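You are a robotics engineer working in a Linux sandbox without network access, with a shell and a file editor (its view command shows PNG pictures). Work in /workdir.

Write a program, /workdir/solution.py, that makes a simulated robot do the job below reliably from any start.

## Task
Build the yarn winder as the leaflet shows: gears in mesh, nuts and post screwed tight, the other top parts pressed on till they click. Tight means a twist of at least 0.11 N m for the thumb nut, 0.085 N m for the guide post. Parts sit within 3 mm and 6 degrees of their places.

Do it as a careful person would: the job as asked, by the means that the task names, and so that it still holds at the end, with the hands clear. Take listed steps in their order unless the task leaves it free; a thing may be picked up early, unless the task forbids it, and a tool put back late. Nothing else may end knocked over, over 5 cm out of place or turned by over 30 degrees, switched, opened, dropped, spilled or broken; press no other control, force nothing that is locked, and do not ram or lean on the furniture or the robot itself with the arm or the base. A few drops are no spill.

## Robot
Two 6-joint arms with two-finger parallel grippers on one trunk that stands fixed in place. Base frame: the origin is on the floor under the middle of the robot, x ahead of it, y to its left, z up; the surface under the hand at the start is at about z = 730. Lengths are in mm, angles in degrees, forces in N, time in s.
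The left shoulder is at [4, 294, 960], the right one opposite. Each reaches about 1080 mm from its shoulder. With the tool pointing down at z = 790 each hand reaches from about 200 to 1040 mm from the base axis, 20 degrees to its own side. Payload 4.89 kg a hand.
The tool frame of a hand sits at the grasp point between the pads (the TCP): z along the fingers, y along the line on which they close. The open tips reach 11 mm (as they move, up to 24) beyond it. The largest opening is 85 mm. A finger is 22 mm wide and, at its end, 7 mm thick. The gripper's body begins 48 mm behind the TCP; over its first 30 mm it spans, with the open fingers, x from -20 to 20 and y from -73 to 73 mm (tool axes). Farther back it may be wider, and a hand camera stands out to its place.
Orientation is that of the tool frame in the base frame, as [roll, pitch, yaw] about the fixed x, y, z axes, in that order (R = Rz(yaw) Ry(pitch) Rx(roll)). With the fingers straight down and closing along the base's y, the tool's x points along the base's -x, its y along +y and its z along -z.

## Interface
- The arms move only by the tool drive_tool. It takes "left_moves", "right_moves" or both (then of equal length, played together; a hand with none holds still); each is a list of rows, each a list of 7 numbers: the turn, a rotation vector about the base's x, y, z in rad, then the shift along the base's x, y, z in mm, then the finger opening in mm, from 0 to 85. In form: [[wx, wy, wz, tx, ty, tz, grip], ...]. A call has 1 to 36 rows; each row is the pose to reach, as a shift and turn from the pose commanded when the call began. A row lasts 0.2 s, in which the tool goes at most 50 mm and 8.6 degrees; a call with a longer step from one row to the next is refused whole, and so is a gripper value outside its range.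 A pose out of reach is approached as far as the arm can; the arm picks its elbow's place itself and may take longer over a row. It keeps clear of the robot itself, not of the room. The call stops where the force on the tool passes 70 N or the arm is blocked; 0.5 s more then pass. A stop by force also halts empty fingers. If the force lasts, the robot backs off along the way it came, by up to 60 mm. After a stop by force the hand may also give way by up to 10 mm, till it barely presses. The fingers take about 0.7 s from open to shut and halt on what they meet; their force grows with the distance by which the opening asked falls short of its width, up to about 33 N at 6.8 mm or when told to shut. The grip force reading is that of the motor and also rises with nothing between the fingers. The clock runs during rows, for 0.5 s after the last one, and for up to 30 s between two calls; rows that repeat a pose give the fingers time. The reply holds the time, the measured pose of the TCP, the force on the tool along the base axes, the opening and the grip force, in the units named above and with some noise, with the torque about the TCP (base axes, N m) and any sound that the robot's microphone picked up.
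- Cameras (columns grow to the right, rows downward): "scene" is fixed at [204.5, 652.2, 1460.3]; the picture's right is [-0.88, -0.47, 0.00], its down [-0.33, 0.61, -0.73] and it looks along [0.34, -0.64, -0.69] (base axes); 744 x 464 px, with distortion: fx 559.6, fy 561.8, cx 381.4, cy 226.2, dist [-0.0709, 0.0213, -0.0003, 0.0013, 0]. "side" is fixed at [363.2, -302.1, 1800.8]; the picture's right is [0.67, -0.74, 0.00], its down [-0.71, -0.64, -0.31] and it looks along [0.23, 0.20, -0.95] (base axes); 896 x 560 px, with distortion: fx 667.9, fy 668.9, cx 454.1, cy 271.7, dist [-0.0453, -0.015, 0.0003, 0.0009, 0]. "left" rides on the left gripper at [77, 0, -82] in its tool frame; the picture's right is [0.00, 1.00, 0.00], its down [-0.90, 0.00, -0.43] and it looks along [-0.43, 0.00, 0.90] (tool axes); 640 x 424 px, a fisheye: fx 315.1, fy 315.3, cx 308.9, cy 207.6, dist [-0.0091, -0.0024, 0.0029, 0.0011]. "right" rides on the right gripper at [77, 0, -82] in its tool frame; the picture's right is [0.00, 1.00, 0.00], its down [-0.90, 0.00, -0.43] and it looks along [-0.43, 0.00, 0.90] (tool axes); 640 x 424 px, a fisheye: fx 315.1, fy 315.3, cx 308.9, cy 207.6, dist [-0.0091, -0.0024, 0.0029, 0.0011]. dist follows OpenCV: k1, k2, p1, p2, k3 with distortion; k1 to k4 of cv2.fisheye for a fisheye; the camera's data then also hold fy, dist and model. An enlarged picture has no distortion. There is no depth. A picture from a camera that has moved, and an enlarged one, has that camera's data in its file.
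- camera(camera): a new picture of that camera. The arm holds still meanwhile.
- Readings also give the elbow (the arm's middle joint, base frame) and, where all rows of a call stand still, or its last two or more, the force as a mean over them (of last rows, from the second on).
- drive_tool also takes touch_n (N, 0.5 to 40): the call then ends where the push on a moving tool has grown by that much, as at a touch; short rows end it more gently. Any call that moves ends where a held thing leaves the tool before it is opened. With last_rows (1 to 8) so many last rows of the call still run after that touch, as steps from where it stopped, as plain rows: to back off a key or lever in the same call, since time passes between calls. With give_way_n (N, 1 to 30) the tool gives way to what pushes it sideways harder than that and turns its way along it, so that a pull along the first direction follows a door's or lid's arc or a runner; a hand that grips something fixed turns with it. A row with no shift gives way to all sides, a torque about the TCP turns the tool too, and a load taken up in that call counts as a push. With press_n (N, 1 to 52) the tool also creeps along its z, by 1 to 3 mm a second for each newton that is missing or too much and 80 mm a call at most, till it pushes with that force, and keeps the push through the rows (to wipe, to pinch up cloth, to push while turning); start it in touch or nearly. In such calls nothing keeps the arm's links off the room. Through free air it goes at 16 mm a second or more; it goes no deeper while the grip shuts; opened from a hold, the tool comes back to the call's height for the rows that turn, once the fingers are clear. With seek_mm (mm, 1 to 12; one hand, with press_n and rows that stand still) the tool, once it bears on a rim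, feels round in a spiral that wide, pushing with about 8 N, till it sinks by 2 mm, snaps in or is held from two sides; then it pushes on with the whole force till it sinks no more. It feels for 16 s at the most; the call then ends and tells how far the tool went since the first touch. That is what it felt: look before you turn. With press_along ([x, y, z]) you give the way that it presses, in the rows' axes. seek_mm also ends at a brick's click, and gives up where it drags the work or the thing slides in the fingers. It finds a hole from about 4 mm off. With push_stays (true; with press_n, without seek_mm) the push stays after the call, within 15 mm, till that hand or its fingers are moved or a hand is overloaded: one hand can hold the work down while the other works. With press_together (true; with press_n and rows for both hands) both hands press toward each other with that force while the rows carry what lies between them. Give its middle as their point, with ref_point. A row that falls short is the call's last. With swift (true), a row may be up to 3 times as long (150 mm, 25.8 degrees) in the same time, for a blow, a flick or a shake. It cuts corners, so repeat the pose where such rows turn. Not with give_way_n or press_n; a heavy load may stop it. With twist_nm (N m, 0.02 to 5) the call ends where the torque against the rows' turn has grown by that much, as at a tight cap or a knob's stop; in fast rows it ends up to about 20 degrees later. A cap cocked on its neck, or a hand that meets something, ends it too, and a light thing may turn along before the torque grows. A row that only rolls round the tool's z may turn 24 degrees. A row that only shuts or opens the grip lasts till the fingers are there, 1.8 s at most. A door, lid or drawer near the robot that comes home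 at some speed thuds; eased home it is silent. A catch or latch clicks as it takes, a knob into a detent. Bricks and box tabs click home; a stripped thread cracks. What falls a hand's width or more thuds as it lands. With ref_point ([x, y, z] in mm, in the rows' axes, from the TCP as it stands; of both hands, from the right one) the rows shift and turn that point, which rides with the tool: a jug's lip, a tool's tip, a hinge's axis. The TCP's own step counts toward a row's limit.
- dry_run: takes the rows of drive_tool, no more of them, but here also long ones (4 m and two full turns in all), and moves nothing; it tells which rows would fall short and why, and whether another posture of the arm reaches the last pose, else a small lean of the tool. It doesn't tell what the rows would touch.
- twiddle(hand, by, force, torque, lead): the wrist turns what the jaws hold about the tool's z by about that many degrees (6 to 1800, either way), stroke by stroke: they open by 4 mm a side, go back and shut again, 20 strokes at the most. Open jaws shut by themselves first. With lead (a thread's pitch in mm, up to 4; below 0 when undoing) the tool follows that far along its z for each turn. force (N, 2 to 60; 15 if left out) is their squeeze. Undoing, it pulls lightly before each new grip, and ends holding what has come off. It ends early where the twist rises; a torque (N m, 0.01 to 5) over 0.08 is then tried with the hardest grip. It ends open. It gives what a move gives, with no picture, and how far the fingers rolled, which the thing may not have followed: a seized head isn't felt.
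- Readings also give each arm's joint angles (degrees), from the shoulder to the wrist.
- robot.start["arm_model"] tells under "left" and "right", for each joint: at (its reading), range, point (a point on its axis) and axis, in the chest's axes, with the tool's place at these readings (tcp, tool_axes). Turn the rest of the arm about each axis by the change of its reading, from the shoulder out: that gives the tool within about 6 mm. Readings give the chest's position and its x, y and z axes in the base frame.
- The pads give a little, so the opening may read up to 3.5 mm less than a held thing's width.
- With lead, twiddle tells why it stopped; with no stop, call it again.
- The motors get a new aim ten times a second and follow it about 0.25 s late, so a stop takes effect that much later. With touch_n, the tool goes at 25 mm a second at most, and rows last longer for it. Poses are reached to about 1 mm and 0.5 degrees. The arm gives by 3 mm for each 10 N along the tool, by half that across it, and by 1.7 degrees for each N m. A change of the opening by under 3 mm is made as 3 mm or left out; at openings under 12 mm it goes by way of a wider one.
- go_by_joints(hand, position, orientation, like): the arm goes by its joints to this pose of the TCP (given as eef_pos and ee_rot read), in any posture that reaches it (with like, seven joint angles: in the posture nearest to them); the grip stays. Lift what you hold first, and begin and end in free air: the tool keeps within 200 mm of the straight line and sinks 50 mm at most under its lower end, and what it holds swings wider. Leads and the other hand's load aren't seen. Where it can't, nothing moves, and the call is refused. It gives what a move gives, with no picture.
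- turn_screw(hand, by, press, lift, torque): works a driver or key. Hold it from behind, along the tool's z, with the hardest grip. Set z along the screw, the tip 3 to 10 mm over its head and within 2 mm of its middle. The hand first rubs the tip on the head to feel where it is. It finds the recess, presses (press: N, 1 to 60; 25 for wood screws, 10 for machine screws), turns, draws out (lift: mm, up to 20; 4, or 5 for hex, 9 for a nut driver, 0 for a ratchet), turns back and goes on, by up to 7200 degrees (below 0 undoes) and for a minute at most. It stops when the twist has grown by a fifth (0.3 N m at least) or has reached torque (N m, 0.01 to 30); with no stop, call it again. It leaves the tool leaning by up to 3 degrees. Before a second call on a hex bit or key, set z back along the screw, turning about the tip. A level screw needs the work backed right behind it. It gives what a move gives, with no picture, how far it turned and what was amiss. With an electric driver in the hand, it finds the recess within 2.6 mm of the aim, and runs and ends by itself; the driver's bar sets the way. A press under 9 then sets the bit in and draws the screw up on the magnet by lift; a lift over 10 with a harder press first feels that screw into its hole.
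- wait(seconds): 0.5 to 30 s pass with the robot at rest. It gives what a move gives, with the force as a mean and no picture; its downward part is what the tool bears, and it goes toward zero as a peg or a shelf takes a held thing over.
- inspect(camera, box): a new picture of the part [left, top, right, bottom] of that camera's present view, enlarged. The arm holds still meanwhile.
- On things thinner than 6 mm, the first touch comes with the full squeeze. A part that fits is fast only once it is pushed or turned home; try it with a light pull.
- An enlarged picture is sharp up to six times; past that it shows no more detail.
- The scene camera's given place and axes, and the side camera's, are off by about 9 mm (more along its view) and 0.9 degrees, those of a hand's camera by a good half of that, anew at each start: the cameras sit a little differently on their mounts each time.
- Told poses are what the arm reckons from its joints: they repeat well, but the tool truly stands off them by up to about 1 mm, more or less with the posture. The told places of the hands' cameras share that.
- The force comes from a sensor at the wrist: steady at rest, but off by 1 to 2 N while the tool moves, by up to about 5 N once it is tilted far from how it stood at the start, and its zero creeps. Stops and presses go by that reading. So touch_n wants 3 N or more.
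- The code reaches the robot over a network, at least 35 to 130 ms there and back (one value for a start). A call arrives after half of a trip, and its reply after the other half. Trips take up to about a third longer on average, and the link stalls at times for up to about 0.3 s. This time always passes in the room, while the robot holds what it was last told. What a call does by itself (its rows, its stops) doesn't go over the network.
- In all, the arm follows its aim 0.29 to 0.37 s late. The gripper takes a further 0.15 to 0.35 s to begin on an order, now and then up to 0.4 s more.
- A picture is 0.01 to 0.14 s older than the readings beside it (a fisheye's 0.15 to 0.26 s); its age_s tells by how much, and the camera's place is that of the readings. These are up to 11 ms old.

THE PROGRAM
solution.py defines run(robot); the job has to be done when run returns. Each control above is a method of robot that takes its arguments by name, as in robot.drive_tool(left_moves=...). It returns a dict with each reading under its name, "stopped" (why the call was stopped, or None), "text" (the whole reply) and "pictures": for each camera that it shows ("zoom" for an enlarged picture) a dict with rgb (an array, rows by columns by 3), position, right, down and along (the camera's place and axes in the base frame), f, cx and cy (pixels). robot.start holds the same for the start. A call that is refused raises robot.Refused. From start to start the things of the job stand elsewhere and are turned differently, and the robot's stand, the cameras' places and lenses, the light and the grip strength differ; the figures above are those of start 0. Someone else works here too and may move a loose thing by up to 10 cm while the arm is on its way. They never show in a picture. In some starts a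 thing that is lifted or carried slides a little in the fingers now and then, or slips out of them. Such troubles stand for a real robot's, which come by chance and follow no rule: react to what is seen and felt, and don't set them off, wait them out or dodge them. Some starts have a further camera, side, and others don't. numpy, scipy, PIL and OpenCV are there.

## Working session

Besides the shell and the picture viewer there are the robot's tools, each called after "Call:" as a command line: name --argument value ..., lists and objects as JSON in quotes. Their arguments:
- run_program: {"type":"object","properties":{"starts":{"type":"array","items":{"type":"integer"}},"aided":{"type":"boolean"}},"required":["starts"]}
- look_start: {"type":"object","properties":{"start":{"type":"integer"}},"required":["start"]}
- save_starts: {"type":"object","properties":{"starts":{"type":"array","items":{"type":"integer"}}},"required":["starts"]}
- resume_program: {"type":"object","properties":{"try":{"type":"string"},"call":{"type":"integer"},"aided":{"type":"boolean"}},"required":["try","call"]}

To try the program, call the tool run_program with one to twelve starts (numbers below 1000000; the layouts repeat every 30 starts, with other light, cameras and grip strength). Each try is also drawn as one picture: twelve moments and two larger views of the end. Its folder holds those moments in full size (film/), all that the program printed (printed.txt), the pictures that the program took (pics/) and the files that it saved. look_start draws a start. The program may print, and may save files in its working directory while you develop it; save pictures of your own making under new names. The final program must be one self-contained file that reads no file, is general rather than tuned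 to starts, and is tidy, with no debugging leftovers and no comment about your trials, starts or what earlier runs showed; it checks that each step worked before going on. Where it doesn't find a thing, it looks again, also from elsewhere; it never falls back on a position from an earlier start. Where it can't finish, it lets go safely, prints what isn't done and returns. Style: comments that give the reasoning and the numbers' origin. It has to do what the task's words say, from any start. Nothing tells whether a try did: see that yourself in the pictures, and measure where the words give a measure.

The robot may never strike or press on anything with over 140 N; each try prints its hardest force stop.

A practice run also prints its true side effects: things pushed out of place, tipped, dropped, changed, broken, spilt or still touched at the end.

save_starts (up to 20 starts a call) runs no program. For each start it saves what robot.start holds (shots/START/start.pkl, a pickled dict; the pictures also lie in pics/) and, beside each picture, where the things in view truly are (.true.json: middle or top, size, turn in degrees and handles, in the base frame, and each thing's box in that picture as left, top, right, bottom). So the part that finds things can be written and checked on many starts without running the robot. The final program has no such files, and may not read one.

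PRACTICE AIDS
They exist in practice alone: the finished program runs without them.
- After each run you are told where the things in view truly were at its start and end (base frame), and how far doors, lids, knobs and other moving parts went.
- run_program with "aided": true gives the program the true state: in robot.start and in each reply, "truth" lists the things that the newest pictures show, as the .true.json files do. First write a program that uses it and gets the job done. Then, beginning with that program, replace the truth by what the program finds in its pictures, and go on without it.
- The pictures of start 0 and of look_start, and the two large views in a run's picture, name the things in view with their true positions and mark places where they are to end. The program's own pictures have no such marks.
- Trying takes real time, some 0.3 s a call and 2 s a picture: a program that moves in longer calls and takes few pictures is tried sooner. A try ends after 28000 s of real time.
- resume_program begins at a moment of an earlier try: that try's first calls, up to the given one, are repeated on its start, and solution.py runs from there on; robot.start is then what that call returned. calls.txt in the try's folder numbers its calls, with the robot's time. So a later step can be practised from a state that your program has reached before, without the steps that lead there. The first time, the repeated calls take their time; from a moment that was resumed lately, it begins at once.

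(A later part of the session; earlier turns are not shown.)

```bash
cd /workdir && cat dev/src/10_geom.py dev/src/20_shapes.py
```

```text
import collections
import contextlib
import copy
import functools
import itertools

import cv2
import numpy as np
from scipy.ndimage import gaussian_filter, maximum_filter
from scipy.optimize import least_squares
from scipy.spatial.transform import Rotation

# ---------------------------------------------------------------------------------------------
# Geometry. Lengths are in mm, angles in degrees, and all is in the robot's base frame.
# ---------------------------------------------------------------------------------------------
X, Y, Z = np.eye(3)
DOWN = np.diag([-1.0, 1.0, -1.0])       # tool axes with the fingers straight down


def spin(vector):
    """Rotation matrix of a rotation vector in rad."""
    return cv2.Rodrigues(np.asarray(vector, float))[0]


def turn(axis, degrees):
    return spin(np.radians(degrees) * np.asarray(axis, float))


def unit(v):
    return v / np.maximum(np.linalg.norm(v, axis=-1, keepdims=True), 1e-9)


def heading(v):
    return float(np.degrees(np.arctan2(v[1], v[0])))


def bearing(degrees):
    return np.array([np.cos(np.radians(degrees)), np.sin(np.radians(degrees)), 0.0])


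def wrap(degrees, period=360.0):
    return (degrees + period / 2) % period - period / 2


def angle_between(a, b):
    return float(np.degrees(np.arctan2(np.linalg.norm(np.cross(a, b)), np.dot(a, b))))


def swing(a, b):
    """Rotation vector of the shortest turn from direction a to direction b."""
    return unit(np.cross(a, b)) * np.radians(angle_between(a, b))


class Pose:
    """A frame: its origin p and its axes as the columns of R."""

    def __init__(self, p, R=None):
        self.p = np.array(p, float)
        self.R = np.eye(3) if R is None else R

    def __matmul__(self, other):
        if isinstance(other, Pose):
            return Pose(self.p + self.R @ other.p, self.R @ other.R)
        return self.p + np.asarray(other, float) @ self.R.T

    def __add__(self, shift):
        return Pose(self.p + shift, self.R)

    def inv(self):
        return Pose(-self.p @ self.R, self.R.T)

    def turned(self, R, about=None):
        """This frame turned by R (base axes) about a point, by default its own origin."""
        about = self.p if about is None else about
        return Pose(about + R @ (self.p - about), R @ self.R)

    @property
    def axis(self):
        return self.R[:, 2]


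def block(pose, low, high, rounded=0.0):
    """The box from low to high in the frame `pose`, its upright edges rounded, as one row."""
    low, high = np.array(low, float), np.array(high, float)
    return np.r_[pose @ ((low + high) / 2), pose.R.ravel(), (high - low) / 2, rounded]


def column(pose, radius, low, high):
    return block(pose, [-radius, -radius, low], [radius, radius, high], radius)


def behind(points, eye, blocks, margin):
    """Which points the blocks, grown by the margin, hide from the eye."""
    hidden = np.zeros(points.shape[:-1], bool)
    for row in blocks:
        R, half = row[3:12].reshape(3, 3), row[12:15] + margin
        start, ray = (eye - row[:3]) @ R, (points - eye) @ R + 1e-9
        a, b = (-half - start) / ray, (half - start) / ray
        enter, leave = np.minimum(a, b).max(-1), np.maximum(a, b).min(-1)
        hidden |= (enter < leave) & (enter < 1) & (leave > 0)
    return hidden


# ---------------------------------------------------------------------------------------------
# The hand
# ---------------------------------------------------------------------------------------------
# The camera's nominal frame in the tool frame (right, down, along), from the robot's data sheet.
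CAMERA = Pose([77, 0, -82], turn(Y, -25.5) @ turn(Z, 90))


def fingertip(opening):
    """How far the tips reach beyond the TCP: they swing on 57 mm links, from 11 (open) to 24."""
    return np.sqrt(57 ** 2 - (opening / 2 - 6) ** 2) - 33.2


# ---------------------------------------------------------------------------------------------
# Shapes
# ---------------------------------------------------------------------------------------------
def circle(radius, height, spacing):
    a = np.linspace(0, 2 * np.pi, max(16, int(2 * np.pi * radius / spacing)), endpoint=False)
    out = np.stack([np.cos(a), np.sin(a), 0 * a], 1)
    return out * radius + height * Z, np.cross(Z, out)


def line(a, b, spacing):
    a, b = np.asarray(a, float), np.asarray(b, float)
    n = max(1, int(np.linalg.norm(b - a) / spacing))
    return a + (np.arange(n)[:, None] + 0.5) / n * (b - a), np.tile(unit(b - a), (n, 1))


def joined(curves):
    return np.vstack([c[0] for c in curves]), np.vstack([c[1] for c in curves])


class Turned:
    """A solid of revolution about z, from z = 0 up; `profile` lists (radius, height) outside.

    `rims` are the circles that show as edges, `extra` any further curves."""
    period = 360        # the turn after which its look repeats; 360 stands for a round one

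    def __init__(self, profile, rims, spacing=1.5, extra=()):
        self.radii, self.heights = np.array(profile, float).T
        self.height, self.radius = self.heights[-1], self.radii.max()
        self.middle = self.height / 2 * Z
        self.spacing = spacing
        self.fixed = joined([circle(r, h, spacing) for r, h in rims] + list(extra))

    def radius_at(self, height):
        return np.interp(height, self.heights + 1e-6 * np.arange(len(self.heights)), self.radii, 0, 0)

    def blocks(self, points, eye):
        """Whether the solid lies between each point and the eye (both in its own frame)."""
        path = points[:, None] + unit(eye - points)[:, None] * np.geomspace(0.4, 120, 36)[:, None]
        inside = np.hypot(path[..., 0], path[..., 1]) < self.radius_at(path[..., 2]) - 0.1
        return inside.any(1)

    def contour(self, eye):
        curves = [self.fixed]
        away, toward = np.hypot(eye[0], eye[1]), heading(eye)
        for r0, h0, r1, h1 in zip(self.radii, self.heights, self.radii[1:], self.heights[1:]):
            if h1 - h0 >= self.spacing and r0 > 0:
                # The two lines along which the eye's rays graze this cone.
                cosine = (r0 + (r1 - r0) * (eye[2] - h0) / (h1 - h0)) / max(away, 1e-6)
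                for side in (-1, 1) if abs(cosine) < 1 else ():
                    out = bearing(toward + side * np.degrees(np.arccos(cosine)))
                    curves.append(line(r0 * out + h0 * Z, r1 * out + h1 * Z, self.spacing))
        points, tangents = joined(curves)
        seen = ~self.blocks(points, eye)
        return points[seen], tangents[seen]


def moved(curve, pose):
    return pose @ curve[0], curve[1] @ pose.R.T


class Gear(Turned):
    """A module-3 spur gear, 10 mm thick, with a tooth on its x axis and a hub on top."""

    def __init__(self, teeth, hub, rims, extra=()):
        self.period, pitch = 360 / teeth, 1.5 * teeth
        flank = np.array([[pitch - 4.5, 2.5, 10], [pitch - 0.1, 2.05, 10], [pitch + 2.3, 0.85, 10]])
        corners = np.vstack([flank * [1, -1, 1], flank[::-1]])
        outline = np.vstack([corners @ turn(Z, 360 * k / teeth).T for k in range(teeth)])
        edges = [line(a, b, 1.5) for a, b in zip(outline, np.roll(outline, -1, 0))]
        super().__init__([(pitch - 4.6, 0), (pitch - 4.6, 10)] + hub, rims, extra=edges + list(extra))
        self.radius = pitch + 2.5

    def contour(self, eye):
        points, tangents = super().contour(eye)
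        above = points[:, 2] > 9.9          # lower down the teeth break up the outline
        return points[above], tangents[above]


class Eye(Turned):
    """A cap with a ring of round wire on top; the ring is open along the x axis."""
    period = 180

    def __init__(self, profile, rims, height, ring, wire):
        super().__init__(profile, rims, 1.0)
        self.wire, self.core = wire, moved(circle(ring, 0, 0.8), Pose(height * Z, turn(Y, 90)))

    def contour(self, eye):
        core, tangents = self.core
        aside = self.wire * unit(np.cross(tangents, eye - core))
        wire, tangents = np.vstack([core + aside, core - aside]), np.vstack([tangents, tangents])
        seen = ~self.blocks(wire, eye)
        return joined([super().contour(eye), (wire[seen], tangents[seen])])


class Plate:
    """Edges that are all taken to be in view: the flat things that the parts lie beside."""

    def __init__(self, curves):
        self.fixed, self.middle = joined(curves), np.zeros(3)

    def contour(self, eye):
        return self.fixed


def polygon(corners, spacing):
    return [line(a, b, spacing) for a, b in zip(corners, np.roll(corners, -1, 0))]


class Kind:
    """A kind of part. Its frame has z along its bore, and z = 0 at the face that goes on first.

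    colour: its log_colour less the table's.
    grip: width of the jaws and height of the fingertips on it for a hold from above.
    side: the height on it for a hold while it lies on its side.
    rest: tilt of its axis and height of its middle while it lies so.
    even: it is the same either way up."""

    def __init__(self, name, shape, colour, grip, side=None, rest=None, even=False, count=1):
        self.name, self.shape, self.colour, self.count = name, shape, np.array(colour), count
        self.grip, self.side, self.rest, self.even = grip, side, rest, even
        self.height, self.radius, self.period = shape.height, shape.radius, shape.period
        # A few stacked cylinders (radius, low, high) that enclose it.
        self.bulk = []
        for low in np.arange(0, self.height):
            radius = self.radius if isinstance(shape, Gear) and low < 10 else shape.radius_at(low + 0.5)
            radius = max(radius, 9.3) if shape.radii[-1] == 0 else radius       # the eye's ring
            if self.bulk and abs(radius - self.bulk[-1][0]) < 4.2:
                self.bulk[-1] = max(radius, self.bulk[-1][0]), self.bulk[-1][1], low + 1
            else:
                self.bulk.append((radius, low, low + 1))
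        self.surface = np.vstack([circle(radius, height, 9)[0] for radius, low, high in self.bulk
                                  for height in np.linspace(low, high, 2 + int((high - low) / 15))])

    def lies(self, pose):
        return bool(self.rest) and abs(pose.axis[2]) < 0.7


# The kit's measures were taken from calibrated close-ups of the parts, to about 0.1 mm.
CRANK = np.array([30.5, 0, 0])          # where the crank pin stands on the large gear
CRANK_PIN = Turned([(4, 10), (4, 28.3), (2.6, 30)], [(4, 10), (4, 28.3), (2.6, 30)], 0.7)
WHITE, BLACK = (0.28, 0.1, 0.03), (-0.8, 0.07, 0.08)
SPACER = Kind("spacer", Turned([(10.5, 0), (11, 0.5), (11, 9.5), (10.5, 10)],
                               [(11, 0.5), (11, 9.5), (4.3, 9.5), (4.85, 10), (4.3, 0.5)], 1.0),
              WHITE, (22, 2), 5, (90, 11), even=True, count=3)
NUT = Kind("thumb nut", Turned([(8, 0), (8, 2.5), (12, 2.5), (12, 12.5), (11.5, 13)],
                               [(12, 2.8), (11.55, 13), (3.3, 12.4), (3.9, 13)], 1.0),
           (-0.22, 0.27, -0.61), (24, 7), 7.5, (90, 12), count=3)
SMALL = Kind("small gear", Gear(12, [(12, 10), (12, 39.5), (11.5, 40), (8, 40), (8, 47.8), (6.3, 50)],
                                [(12, 10), (12, 39.5), (8, 47.8), (6.3, 50), (4.85, 50)]),
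             (-0.72, -0.28, 0.46), (24, 21), 28, (107, 16.5))
MIDDLE = Kind("middle gear", Gear(18, [(13, 10), (13, 21.5), (12.5, 22)],
                                  [(13, 10), (13, 21.5), (4.3, 21.5), (4.85, 22)]), (-0.31, 0.35, -0.9), (26, 12.5))
LARGE = Kind("large gear", Gear(30, [(14, 10), (14, 21.5), (13.5, 22)],
                                [(14, 10), (14, 21.5), (4.3, 21.5), (4.85, 22)],
                                [moved(circle(r, h, 0.7), Pose(CRANK)) for r, h in ((2.6, 30), (4, 28.3))]),
             (-0.53, 0.9, 0.02), (28, 12.5))
PLATTER = Kind("platter", Turned([(41, 0), (41, 4), (17.9, 4), (17.9, 14.4), (16.3, 16)],
                                 [(41, 0), (41, 4), (17.9, 4), (17.9, 14.4), (16.3, 16), (8.85, 16)], 2.0),
               BLACK, (35.8, 5.5))
POST = Kind("guide post", Turned([(10.5, 0), (11, 0.5), (11, 16), (9, 24), (9, 70.3), (8.3, 71), (4, 71),
                                  (4, 79), (2.4, 81)], [(11, 0.5), (11, 16), (8.9, 70.5), (2.4, 81)]),
            (-0.08, 0.27, -0.23), (18, 40), 42, (92.1, 10.1))
SPOOL = Kind("tension spool", Turned([(11.4, 0), (12, 0.6), (12, 6), (8, 11), (8, 19), (12, 24), (12, 29.4),
                                      (11.4, 30)],
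                                     [(12, 0.6), (12, 6), (8, 11), (8, 19), (12, 24), (12, 29.4), (3.4, 0),
                                      (3.4, 30)], 1.0),
             (-0.54, -0.41, -0.24), (24, 3), 13.7, (90, 12), even=True)
EYE = Kind("guide eye", Eye([(8.5, 0), (9, 0.5), (9, 16.5), (7.5, 18), (0, 18), (0, 35)],
                            [(9, 0.5), (8.7, 17.0)], 25.5, 8, 1.5),
           BLACK, (18, 4), 6.8, (98, 8.4))       # gripped low, or the pads pinch the wider ring
HANDLE = Kind("crank handle", Turned([(8.5, 0), (9, 0.5), (9, 21.5), (11.6, 34), (11.6, 48), (7, 54)],
                                     [(9, 0.5), (9, 21.5), (7, 54)]),
              (0.12, 0.2, -0.15), (23.2, 29), 39, (85.6, 11.0))
CONE = Kind("winding cone", Turned([(24.5, 0), (25, 1), (17.7, 83), (19.6, 86), (19.6, 88.5), (18.3, 90)],
                                   [(25, 0.5), (18.5, 0), (19.2, 89.3)], 2.5),
            WHITE, (39.2, 61), 55, (93.6, 22.3))
KINDS = [SPACER, NUT, SMALL, MIDDLE, LARGE, PLATTER, POST, SPOOL, EYE, HANDLE, CONE]

# The winder's base. Its frame lies on its top face amid the four screws, y along the row of axles.
BASE_THICK = 20.0
BASE_LOW, BASE_HIGH = np.array([-64.0, -122.0]), np.array([64.0, 175.0])
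SCREWS = np.array([[x, y, 0] for x in (-53, 53) for y in (-111.55, 111.55)])
SCREW = Turned([(4.75, 0), (3.9, 1.2)], [(4.75, 0), (3.9, 1.2)], 0.6)
PINS = {"right axle": np.array([0, -58.6, 43.5]), "middle axle": np.array([0, 14.35, 43.5]),    # their tips
        "tall axle": np.array([0, 60.15, 77.8]), "front stud": np.array([-30, 148.55, 12.8]),
        "rear pin": np.array([35, 148.55, 23.0]), "crank pin": np.array([0, -89.1, 40.0])}
BASE = Plate(polygon(np.array([[-64, -122, 0], [64, -122, 0], [64, 175, 0], [-64, 175, 0]]), 4.0)
             + [moved(circle(4.75, 0, 1.2), Pose(s)) for s in SCREWS])

# The leaflet's stand: a board that leans back by 30 degrees, on a flat foot behind it. Its frame
# lies on the table at the middle of the board's lower edge.
BOARD_WIDE, BOARD_LONG, FOOT_DEEP = 420.0, 303.0, 193.0
BOARD = Pose([0, 0, 3], turn(Y, 30))
LEAFLET = Plate([moved(c, BOARD) for c in polygon(
    np.array([[0, -1, 0], [0, 1, 0], [0, 1, 1], [0, -1, 1]]) * [1, BOARD_WIDE / 2, BOARD_LONG], 5.0)])
```

```bash
cd /workdir && cat dev/src/30_vision.py
```

```text
# ---------------------------------------------------------------------------------------------
# Seeing: a known shape is placed so that its contour falls on the edges in a picture.
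# ---------------------------------------------------------------------------------------------
def log_colour(rgb):
    """Brightness, redness and blueness as logarithms, so that light and colour cast only add."""
    r, g, b = np.moveaxis(np.log(np.asarray(rgb, np.float32) + 12), -1, 0)
    return np.stack([(r + g + b) / 3, r - g, b - g], -1)


def sample(image, uv):
    flat = uv.reshape(len(uv), -1, 2).astype(np.float32)
    out = cv2.remap(image, flat[..., 0], flat[..., 1], cv2.INTER_LINEAR,
                    borderMode=cv2.BORDER_REPLICATE)
    return out.reshape(uv.shape[:-1] + image.shape[2:])


class View:
    """A picture of a hand's camera, with the tool's pose and opening when it was taken."""

    def __init__(self, picture, tool, mount, opening):
        self.pic, self.tool, self.opening = picture, tool, opening
        self.cam = tool @ mount
        self.fisheye = picture.get("model") == "fisheye"
        self.size = np.array(picture["rgb"].shape[1::-1])
        self.colour = log_colour(picture["rgb"])
        # Shadows change the brightness but hardly the hue, so hue counts double for edges.
        self.edges = self.colour * np.float32([1, 2, 2])

    def project(self, points):
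        pic = self.pic
        local = (np.asarray(points, float) - self.cam.p) @ self.cam.R
        xy, depth = local[..., :2], local[..., 2:]
        if self.fisheye:
            angle = np.arctan2(np.linalg.norm(xy, axis=-1, keepdims=True), depth)
            xy = unit(xy) * angle * np.polyval([*pic["dist"][::-1], 1], angle ** 2)
        else:
            xy = xy / np.maximum(depth, 1.0)
        return xy * [pic["f"], pic.get("fy", pic["f"])] + [pic["cx"], pic["cy"]]

    def ray(self, uv):
        pic = self.pic
        xy = (np.asarray(uv, float) - [pic["cx"], pic["cy"]]) / [pic["f"], pic.get("fy", pic["f"])]
        radius = np.linalg.norm(xy, axis=-1, keepdims=True)
        angle = np.arctan(radius)
        if self.fisheye:
            angle = radius / np.polyval([*pic["dist"][::-1], 1], radius ** 2)
        return np.concatenate([unit(xy) * np.sin(angle), np.cos(angle)], -1) @ self.cam.R.T

    def on_plane(self, uv, height):
        ray = self.ray(uv)
        return self.cam.p + ray * (height - self.cam.p[2]) / np.minimum(ray[..., 2:], -1e-3)

    def px_per_mm(self, point):
        side = unit(np.cross(point - self.cam.p, self.cam.R[:, 1]))
        return float(np.linalg.norm(self.project(point + side) - self.project(point)))

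    def shows(self, points, margin=1.0):
        """Which points are inside the picture and not behind the hand's own fingers."""
        uv = self.project(points)
        inside = ((uv > 3) & (uv < self.size - 4)).all(-1)
        inside &= unit(points - self.cam.p) @ self.cam.axis > 0.5   # the image circle ends at 60 degrees
        tip, half = fingertip(self.opening), self.opening / 2
        hand = [block(self.tool, [-20, -45, -103], [20, 45, -48])]
        for pose in (self.tool, self.tool @ Pose([0, 0, 0], turn(Z, 180))):
            hand += [block(pose, [-11, half, tip - 45], [11, half + 13, tip]),
                     block(pose, [-20, half, -100], [20, half + 38, tip - 42])]
        return inside & ~behind(points, self.cam.p, hand, margin)

    def contour(self, shape, pose, hidden=()):
        """The shape's contour clear of the `hidden` blocks: its points, their pixels and normals."""
        points, tangents = shape.contour(pose.inv() @ self.cam.p)
        world = pose @ points
        keep = self.shows(world) & ~behind(world, self.cam.p, hidden, 0.0)
        uv = self.project(world[keep])
        along = unit(self.project(world[keep] + 0.05 * tangents[keep] @ pose.R.T) - uv)
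        return points[keep], uv, along[:, ::-1] * [1, -1]


EDGE = 0.03         # a step in log colour per pixel that counts as half an edge; grain is far less


def search(view, shape, poses, reach, grain=1.0, hidden=()):
    """Slide each pose up to `reach` over its level plane; gives (score, pose), best first.

    `grain` is the pixel size in mm to which the picture is reduced for this."""
    scale = view.px_per_mm(poses[0].p)
    shrink = min(1.0, 1 / (scale * grain))
    image = cv2.resize(view.edges, None, fx=shrink, fy=shrink, interpolation=cv2.INTER_AREA)
    image = cv2.GaussianBlur(image, (0, 0), 0.7)
    n = int(np.ceil(reach * scale * shrink))
    outlines = [view.contour(shape, pose, hidden)[1:] for pose in poses]
    pixels = [np.rint((uv + 0.5) * shrink - 0.5).astype(int) for uv, _ in outlines]
    if min(len(px) for px in pixels) < 12:
        return [(0.0, poses[0])]
    low, high = np.vstack(pixels).min(0) - n, np.vstack(pixels).max(0) + n + 1
    image = np.pad(image, ((n + 2, n + 2), (n + 2, n + 2), (0, 0)), "edge")
    gy, gx = np.gradient(image[low[1] + n + 2:high[1] + n + 2, low[0] + n + 2:high[0] + n + 2],
                         axis=(0, 1))
    across = np.array([np.linalg.norm(gx * np.cos(a) + gy * np.sin(a), axis=-1)
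                       for a in np.arange(12) * np.pi / 12])
    # An edge counts for the direction that it has, and not for the one across it.
    maps = np.maximum(across - np.roll(across, 6, 0), 0) / (across.max(0) + 2 * EDGE)
    found = []
    for pose, px, (_, normal) in zip(poses, pixels, outlines):
        kinds = np.rint(np.arctan2(normal[:, 1], normal[:, 0]) * 12 / np.pi).astype(int) % 12
        total = sum(maps[k, v - n:v + n + 1, u - n:u + n + 1] for k, (u, v) in zip(kinds, px - low))
        dv, du = np.unravel_index(total.argmax(), total.shape)
        middle = pose @ shape.middle
        moved = view.on_plane(view.project(middle) + np.array([du - n, dv - n]) / shrink, middle[2])
        found.append((float(total.max()) / len(px), pose + (moved - middle)))
    return sorted(found, key=lambda item: -item[0])


def refine(view, shape, pose, freedom, reach=1.5, hidden=()):
    """Least-squares fit of a nearly right pose; gives it and the share of contour that has edges.

    Each row of `freedom` is a motion (shift in mm, turn in rad about the shape's middle) by
    which the pose is uncertain."""
    freedom = np.asarray(freedom, float)
    start, middle = pose, pose @ shape.middle

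    def posed(amounts):
        motion = amounts @ freedom
        return start.turned(spin(motion[3:]), middle) + motion[:3]

    scale = view.px_per_mm(middle)
    image = cv2.GaussianBlur(view.edges, (0, 0), 0.8)
    amounts, support = np.zeros(len(freedom)), 0.0
    finest = max(1.0, 0.15 * scale)
    for width in np.geomspace(max(reach * scale, 1.5 * finest), finest, 6):
        pose = posed(amounts)
        points, uv, normal = view.contour(shape, pose, hidden)
        if len(points) < 12:
            return start, 0.0
        steps = np.arange(-np.ceil(2 * width) - 2, np.ceil(2 * width) + 2.1, 0.5)
        along = normal[:, None, None, ::-1] * [1, -1] * np.linspace(-2, 2, 5)[:, None]
        strip = sample(image, uv[:, None, None] + normal[:, None, None] * steps[:, None, None] + along)
        strip = strip.mean(2)
        slope = np.linalg.norm(strip[:, 2:] - strip[:, :-2], axis=-1)
        before, here, after = slope[:, :-2], slope[:, 1:-1], slope[:, 2:]
        offset = steps[2:-2] + 0.25 * (before - after) / np.minimum(before - 2 * here + after, -1e-6)
        # Every edge near a contour point pulls on it, by its strength and nearness.
        strength = ((here > before) & (here >= after)) * here ** 2 / (here ** 2 + EDGE ** 2)
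        rates = np.stack([((view.project(posed(amounts + 0.01 * e) @ points) - uv) * normal).sum(1)
                          for e in np.eye(len(freedom))], 1) * 100
        # The errors of neighbouring points go together: a contour is worth about ten measurements.
        change, prior = np.zeros(len(freedom)), len(points) / 10 * max(0.15 * scale, 0.3, width / 3) ** 2
        for _ in range(8):
            near = np.exp(-np.minimum(((offset - (rates @ change)[:, None]) / width) ** 2, 50))
            weight = strength * near
            pull = (weight * np.where(strength > 0, offset, 0)).sum(1)
            change = np.linalg.solve(rates.T @ (rates * weight.sum(1)[:, None]) + prior * np.eye(len(change)),
                                     rates.T @ pull - prior * amounts)
        amounts = amounts + change
        support = float(weight.max(1).mean())
    return posed(amounts), support


def motions(shifts=(), turns=()):
    """Rows for refine: shifts as vectors in mm, turns as vectors in degrees."""
    return [[*s, 0, 0, 0] for s in shifts] + [[0, 0, 0, *np.radians(t)] for t in turns]
```

```bash
cd /workdir && cat dev/src/40_arm.py dev/src/50_calib.py
```

```text
# ---------------------------------------------------------------------------------------------
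# Reach and clearance
# ---------------------------------------------------------------------------------------------
# Link lengths as robot.start["arm_model"] gives them; the left arm mirrors the right one.
SHOULDER, UPPER_ARM, FOREARM, OFFSET, WRIST, HAND = np.array([60.0, 420, 960]), 425, 392, 134, 100, 242


def posture(side, tool):
    """Roll of the last joint, and balls (x, y, z, radius) that cover the arm, for a tool pose.

    None where a joint would be near its limit or the arm near a stretched or flat posture."""
    origin = SHOULDER * [1, side, 1]
    wrist = tool.p - HAND * tool.axis - origin
    if np.hypot(*wrist[:2]) < 200:
        return None
    out = bearing(heading(wrist) + side * np.degrees(np.arcsin(OFFSET / np.hypot(*wrist[:2]))))
    across = np.array([-out[1], out[0], 0])
    link = unit(np.cross(tool.axis, across))
    knuckle = wrist - WRIST * link
    r, h = knuckle @ out, knuckle[2]
    bend = np.arccos(np.clip((r * r + h * h - UPPER_ARM ** 2 - FOREARM ** 2) / (2 * UPPER_ARM * FOREARM), -1, 1))
    lift = np.arctan2(r, h) - np.arctan2(FOREARM * np.sin(bend), UPPER_ARM + FOREARM * np.cos(bend))
    roll = np.degrees(np.arctan2(np.cross(link, tool.R[:, 0]) @ tool.axis, -link @ tool.R[:, 0]))
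    if not 14 < np.degrees(bend) < 152 or abs(tool.axis @ across) > 0.9 or abs(roll) > 170:
        return None
    elbow = UPPER_ARM * (np.sin(lift) * out + np.cos(lift) * Z)
    end = r * out + h * Z
    links = [(wrist + 60 * tool.axis, wrist - 20 * tool.axis, 42, 3), (wrist, knuckle - 20 * link, 43, 4),
             (knuckle, end + side * 15 * across, 46, 5), (end, elbow, 48, 9), (elbow, elbow, 70, 1)]
    return roll, np.vstack([np.c_[origin + np.linspace(a, b, n), np.full(n, radius)]
                            for a, b, radius, n in links])


@functools.lru_cache
def hand_balls(opening):
    """Balls that cover the gripper and its camera, in the tool frame; the tips as bare points."""
    tip, half = fingertip(opening), opening / 2
    balls = []
    for side in (-1, 1):
        for x in (-11, -5.5, 0, 5.5, 11):
            for back, thick in ((0, 7), (6, 13), (14, 13), (22, 13), (30, 13), (38, 13)):
                balls += [(x, side * (half + out), tip - back, 0) for out in (0, thick)]
        # The linkage: from the finger's root out to its knee, and on to the knuckle by the palm.
        root, knee = np.array([half + 8, tip - 42]), np.array([half + 25, tip - 48])
        knuckle = np.array([55 + half / 5, -64 - half / 2])
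        for y, z in np.vstack([np.linspace(root, knee, 3), np.linspace(knee, knuckle, 6)[1:]]):
            balls += [(x, side * y, z, 8) for x in (-10, 10)]
        balls += [(0, side * 10, -66, 20), (0, side * 22, -82, 22)]
    balls += [(0, 0, z, 40) for z in (-120, -145, -170)]
    balls += [(-43, 0, -102, 27), (52, 0, -114, 13), (81, 0, -100, 23)]
    return np.array(balls, float)


def placed(pose, balls):
    return np.c_[pose @ balls[:, :3], balls[:, 3]]


def clearance(balls, blocks):
    """The least distance between any ball and any block."""
    if not len(blocks):
        return np.inf
    blocks = np.asarray(blocks)
    local = np.einsum("kbi,kij->kbj", balls[:, :3] - blocks[:, None, :3], blocks[:, 3:12].reshape(-1, 3, 3))
    over = np.abs(local) - blocks[:, None, 12:15]
    rounded = blocks[:, 15:]
    x, y, z = over[..., 0] + rounded, over[..., 1] + rounded, over[..., 2]
    flat = np.hypot(np.maximum(x, 0), np.maximum(y, 0)) + np.minimum(np.maximum(x, y), 0) - rounded
    gap = np.hypot(np.maximum(flat, 0), np.maximum(z, 0)) + np.minimum(np.maximum(flat, z), 0)
    return float((gap - balls[:, 3]).min())


def lean_and_yaw(R):
    lean = swing(-Z, R[:, 2])
    return lean, heading((spin(-lean) @ R @ DOWN)[:, 0])


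def upright(R):
    """The same tool axes without their lean."""
    return turn(Z, lean_and_yaw(R)[1]) @ DOWN


def glide(side, start, end, shift, degrees):
    """Poses on the straight way between two, at most so far apart, without the first.

    The wrist can't turn endlessly, so the yaw goes the way round that its last joint allows."""
    (lean0, yaw0), (lean1, yaw1) = lean_and_yaw(start.R), lean_and_yaw(end.R)
    yaw = wrap(yaw1 - yaw0)
    ends = posture(side, start), posture(side, end)
    if all(ends):
        yaw += 360 * round((ends[1][0] - ends[0][0] - yaw) / 360)
    n = int(np.ceil(max(1, np.linalg.norm(end.p - start.p) / shift,
                        (abs(yaw) + np.degrees(np.linalg.norm(lean1 - lean0))) / degrees)))
    return [Pose(start.p + t * (end.p - start.p),
                 spin(lean0 + t * (lean1 - lean0)) @ turn(Z, yaw0 + t * yaw) @ DOWN)
            for t in np.arange(1, n + 1) / n]


# ---------------------------------------------------------------------------------------------
# An arm
# ---------------------------------------------------------------------------------------------
class Setback(Exception):
    """A step went wrong in a way that another attempt may mend."""


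class Failure(Exception):
    """The job can't be finished."""


class Arm:
    def __init__(self, robot, name):
        self.robot, self.name, self.side = robot, name, 1 if name == "left" else -1
        self.mount = CAMERA         # where its camera truly sits, once calibrated
        self.base = None            # the winder's base as this arm reckons it
        # Where it waits: high up before its own shoulder, out of the other's way.
        self.park = Pose([380, 400 * self.side, 1080], DOWN)
        self.asked = 85.0           # the opening last asked for
        self.held = None            # the Thing in its jaws,
        self.hold = None            # that thing's pose in the tool frame, and
        self.width = None           # the opening read as they had shut on it
        self.sounds = []
        self.read(robot.start)

    def read(self, reply):
        self.reply = reply
        self.sounds += [reply["heard"]] if reply.get("heard") else []
        angles = reply[self.name + "_ee_rot"]
        self.tool = Pose(reply[self.name + "_eef_pos"],
                         Rotation.from_euler("xyz", angles, degrees=True).as_matrix())
        self.opening = float(np.clip(reply[self.name + "_gripper_width"], 0, 85))
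        return reply

    def call(self, control, **arguments):
        try:
            return self.read(getattr(self.robot, control)(**arguments))
        except self.robot.Refused as refusal:
            raise Setback(f"{control} was refused: {refusal}") from None

    @property
    def table(self):
        return self.base.p[2] - BASE_THICK

    @property
    def force(self):
        return np.array(self.reply[self.name + "_wrist_force"])

    def height_over(self, goal):
        """How much higher than this pose the held part is."""
        return (self.tool @ self.hold).p[2] - goal.p[2]

    def drive(self, poses, **options):
        """One call through these poses, which count from where the tool is measured to be."""
        rows = [[*Rotation.from_matrix(pose.R @ self.tool.R.T).as_rotvec(), *(pose.p - self.tool.p),
                 self.asked] for pose in poses]
        return self.call("drive_tool", **{self.name + "_moves": np.round(rows, 5).tolist()}, **options)

    def move(self, *goals, step=45.0, settle=1, **options):
        """Go through the goals on straight lines; gives why it was stopped, or None."""
        poses = []
        for start, end in zip((self.tool, *goals), goals):
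            poses += glide(self.side, start, end, step, 8.0)
        poses += poses[-1:] * settle
        # A call's turn must stay under half a circle to be written as one rotation vector.
        for first in range(0, len(poses), 20):
            if self.drive(poses[first:first + 20], **options)["stopped"]:
                break
        if not self.held and "left the tool" in (self.reply["stopped"] or ""):
            # What the fingertips only pressed on counts as held, too.
            return self.move(goals[-1], step=step, settle=settle, **options)
        return self.reply["stopped"]

    def jaws(self, opening):
        self.asked = float(np.clip(opening, 0, 85))
        return self.drive([self.tool] * 2)

    def shut_on(self, width):
        """Grip something this wide as hard as the jaws can; gives whether it is between them.

        The full force takes an order 6.8 mm under the width, and the pads give by up to 3.5 mm."""
        self.jaws(width - 9)
        self.width = self.opening
        return -4.5 < self.opening - width < 2

    def look(self, point=None, radius=None):
        """A whole picture, or one enlarged round a point so that it shows that radius."""
        if point is None:
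            picture = self.robot.camera(camera=self.name)["pictures"][self.name]
        else:
            lens = View(self.robot.start["pictures"][self.name], self.tool, self.mount, self.opening)
            half = np.clip(radius * lens.px_per_mm(point), 40, lens.size[1] / 2 - 1)
            centre = np.clip(lens.project(point), half, lens.size - 1 - half)
            box = [int(v) for v in (*(centre - half), *(centre + half))]
            picture = self.robot.inspect(camera=self.name, box=box)["pictures"]["zoom"]
        # The picture's axes come with more digits than the tool's angles do.
        axes = Rotation.from_matrix(np.column_stack([picture[k] for k in ("right", "down", "along")]))
        return View(picture, Pose(self.tool.p, axes.as_matrix() @ CAMERA.R.T), self.mount, self.opening)


def aimed(point, distance, yaw, pitch=0.0):
    """The tool pose from which the camera has this point in the middle of its picture.

    At pitch 0 the fingers point down; at 25.5 degrees the camera does."""
    R = turn(Z, yaw) @ turn(Y, pitch) @ DOWN
    return Pose(point - R @ (CAMERA.p + distance * CAMERA.axis), R)


# ---------------------------------------------------------------------------------------------
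# The base, and the calibration of a hand's camera on it
# ---------------------------------------------------------------------------------------------
TABLE = 730.0       # about; each arm measures it by the base


def top_view(view, height, reach=420, grain=2.0):
    """The picture laid onto a level plane: its points, their colours, and which ones it shows."""
    steps = np.arange(-reach, reach, grain)
    centre = view.cam.p + 100 * unit(view.cam.axis * [1, 1, 0])
    x, y = np.meshgrid(centre[0] + steps, centre[1] + steps, indexing="ij")
    points = np.stack([x, y, np.full_like(x, height)], -1)
    return points, sample(view.colour, view.project(points)), view.shows(points, 2)


def table_colour(colour):
    """The table is the one wide green thing: take the middle of the greener half of a view."""
    green = -colour[:, 1] - colour[:, 2]
    calm = np.abs(colour[:, 1] - colour[:, 2]) < 0.3
    return np.median(colour[calm & (green >= np.percentile(green[calm], 50))], axis=0)


def find_base(view):
    """The base's pose from one whole picture, or None: a brown oblong with its four screws."""
    points, colour, seen = top_view(view, TABLE + BASE_THICK)
    hue = colour - table_colour(colour[seen])
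    brown = seen & (hue[..., 1] > 0.2) & (hue[..., 1] < 0.9) & (hue[..., 0] < -0.2) & (hue[..., 2] > -0.4)
    brown = cv2.morphologyEx(brown.astype(np.uint8), cv2.MORPH_CLOSE, np.ones((3, 3)))
    cover = cv2.blur(cv2.morphologyEx(brown, cv2.MORPH_OPEN, np.ones((9, 9))).astype(np.float32), (151, 67))
    if cover.max() < 0.5:
        return None
    middle = points[cover > cover.max() - 0.02].mean(0)
    offset = np.r_[(BASE_LOW + BASE_HIGH) / 2, 0]
    poses = [Pose(middle - turn(Z, yaw) @ offset, turn(Z, yaw)) for yaw in np.arange(-12, 12.1, 1.0)]
    score, pose = search(view, BASE, poses, 30, 2.0)[0]
    return pose if score > 0.2 else None


def solve_mount(views, base):
    """The camera's true mount and the base's pose that best explain the screws in all views.

    Gives them with the scatter that is left, in mm, and the number of screws that were used."""
    def unpack(v):
        return CAMERA @ Pose(v[:3], spin(v[3:6])), Pose(v[6:9], spin(v[9] * Z))

    def misses(v):
        mount, base = unpack(v)
        out = []
        for view, screws, pixels, scale in sightings:
            view.cam = view.tool @ mount
            out.append((view.project(base @ screws) - pixels).ravel() / scale)
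        # The data sheet's spread for the mount, 5 mm and half a degree, keeps it in bounds.
        return np.concatenate(out + [v[:3] * 0.2 / 5, v[3:6] * 0.2 / 0.01])

    values = np.r_[np.zeros(6), base.p, np.radians(heading(base.R[:, 0]))]
    for rough in (True, False):
        mount, base = unpack(values)
        sightings = []
        for view in views:
            view.cam = view.tool @ mount
            guess = base
            if rough:
                # An uncalibrated camera sees the base shifted, turned and at a wrong distance.
                along = unit(base.p - view.cam.p)
                guesses = [search(view, BASE, [Pose(base.p + d * along, turn(Z, a) @ base.R)
                                               for a in (-1, 0, 1)], 25, 1.5)[0] for d in (-8, 0, 8)]
                guess = max(guesses, key=lambda item: item[0])[1]
                guess = refine(view, BASE, guess, motions(5 * np.eye(3), np.eye(3)), 2.5)[0]
            found = []
            for screw in SCREWS[view.shows(guess @ SCREWS, 6)]:
                pose = search(view, SCREW, [Pose(guess @ screw)], 2.5 if rough else 1.5, 0.6)[0][1]
                pose, support = refine(view, SCREW, pose, motions([5 * X, 5 * Y]), 0.6)
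                if support > 0.3:
                    found.append((screw, view.project(pose.p)))
            if found:
                sightings.append((view, *map(np.array, zip(*found)), view.px_per_mm(base.p)))
        if not sightings:
            return mount, base, np.inf, 0
        fit = least_squares(misses, values, x_scale=[1, 1, 1, 0.01, 0.01, 0.01, 1, 1, 1, 0.01],
                            loss="cauchy", f_scale=1.0 if rough else 0.3)
        values = fit.x
    left = np.abs(fit.fun[:-6])
    return (*unpack(values), float(1.48 * np.median(left)), int((left < 0.8).sum() // 2))


# Yaw, pitch, distance and sideways shift of the calibrating views: turns about two axes tell the
# camera's place, near and far its tilt, and the shifts its roll from the base's yaw.
CALIBRATION = [(0, 20, 380, 110), (0, 10, 330, -110), (0, 0, 255, 0), (80, 18, 300, 30), (110, 0, 280, -30),
               (0, -18, 290, 0), (-110, 0, 280, 30), (-80, 18, 300, -30)]
```

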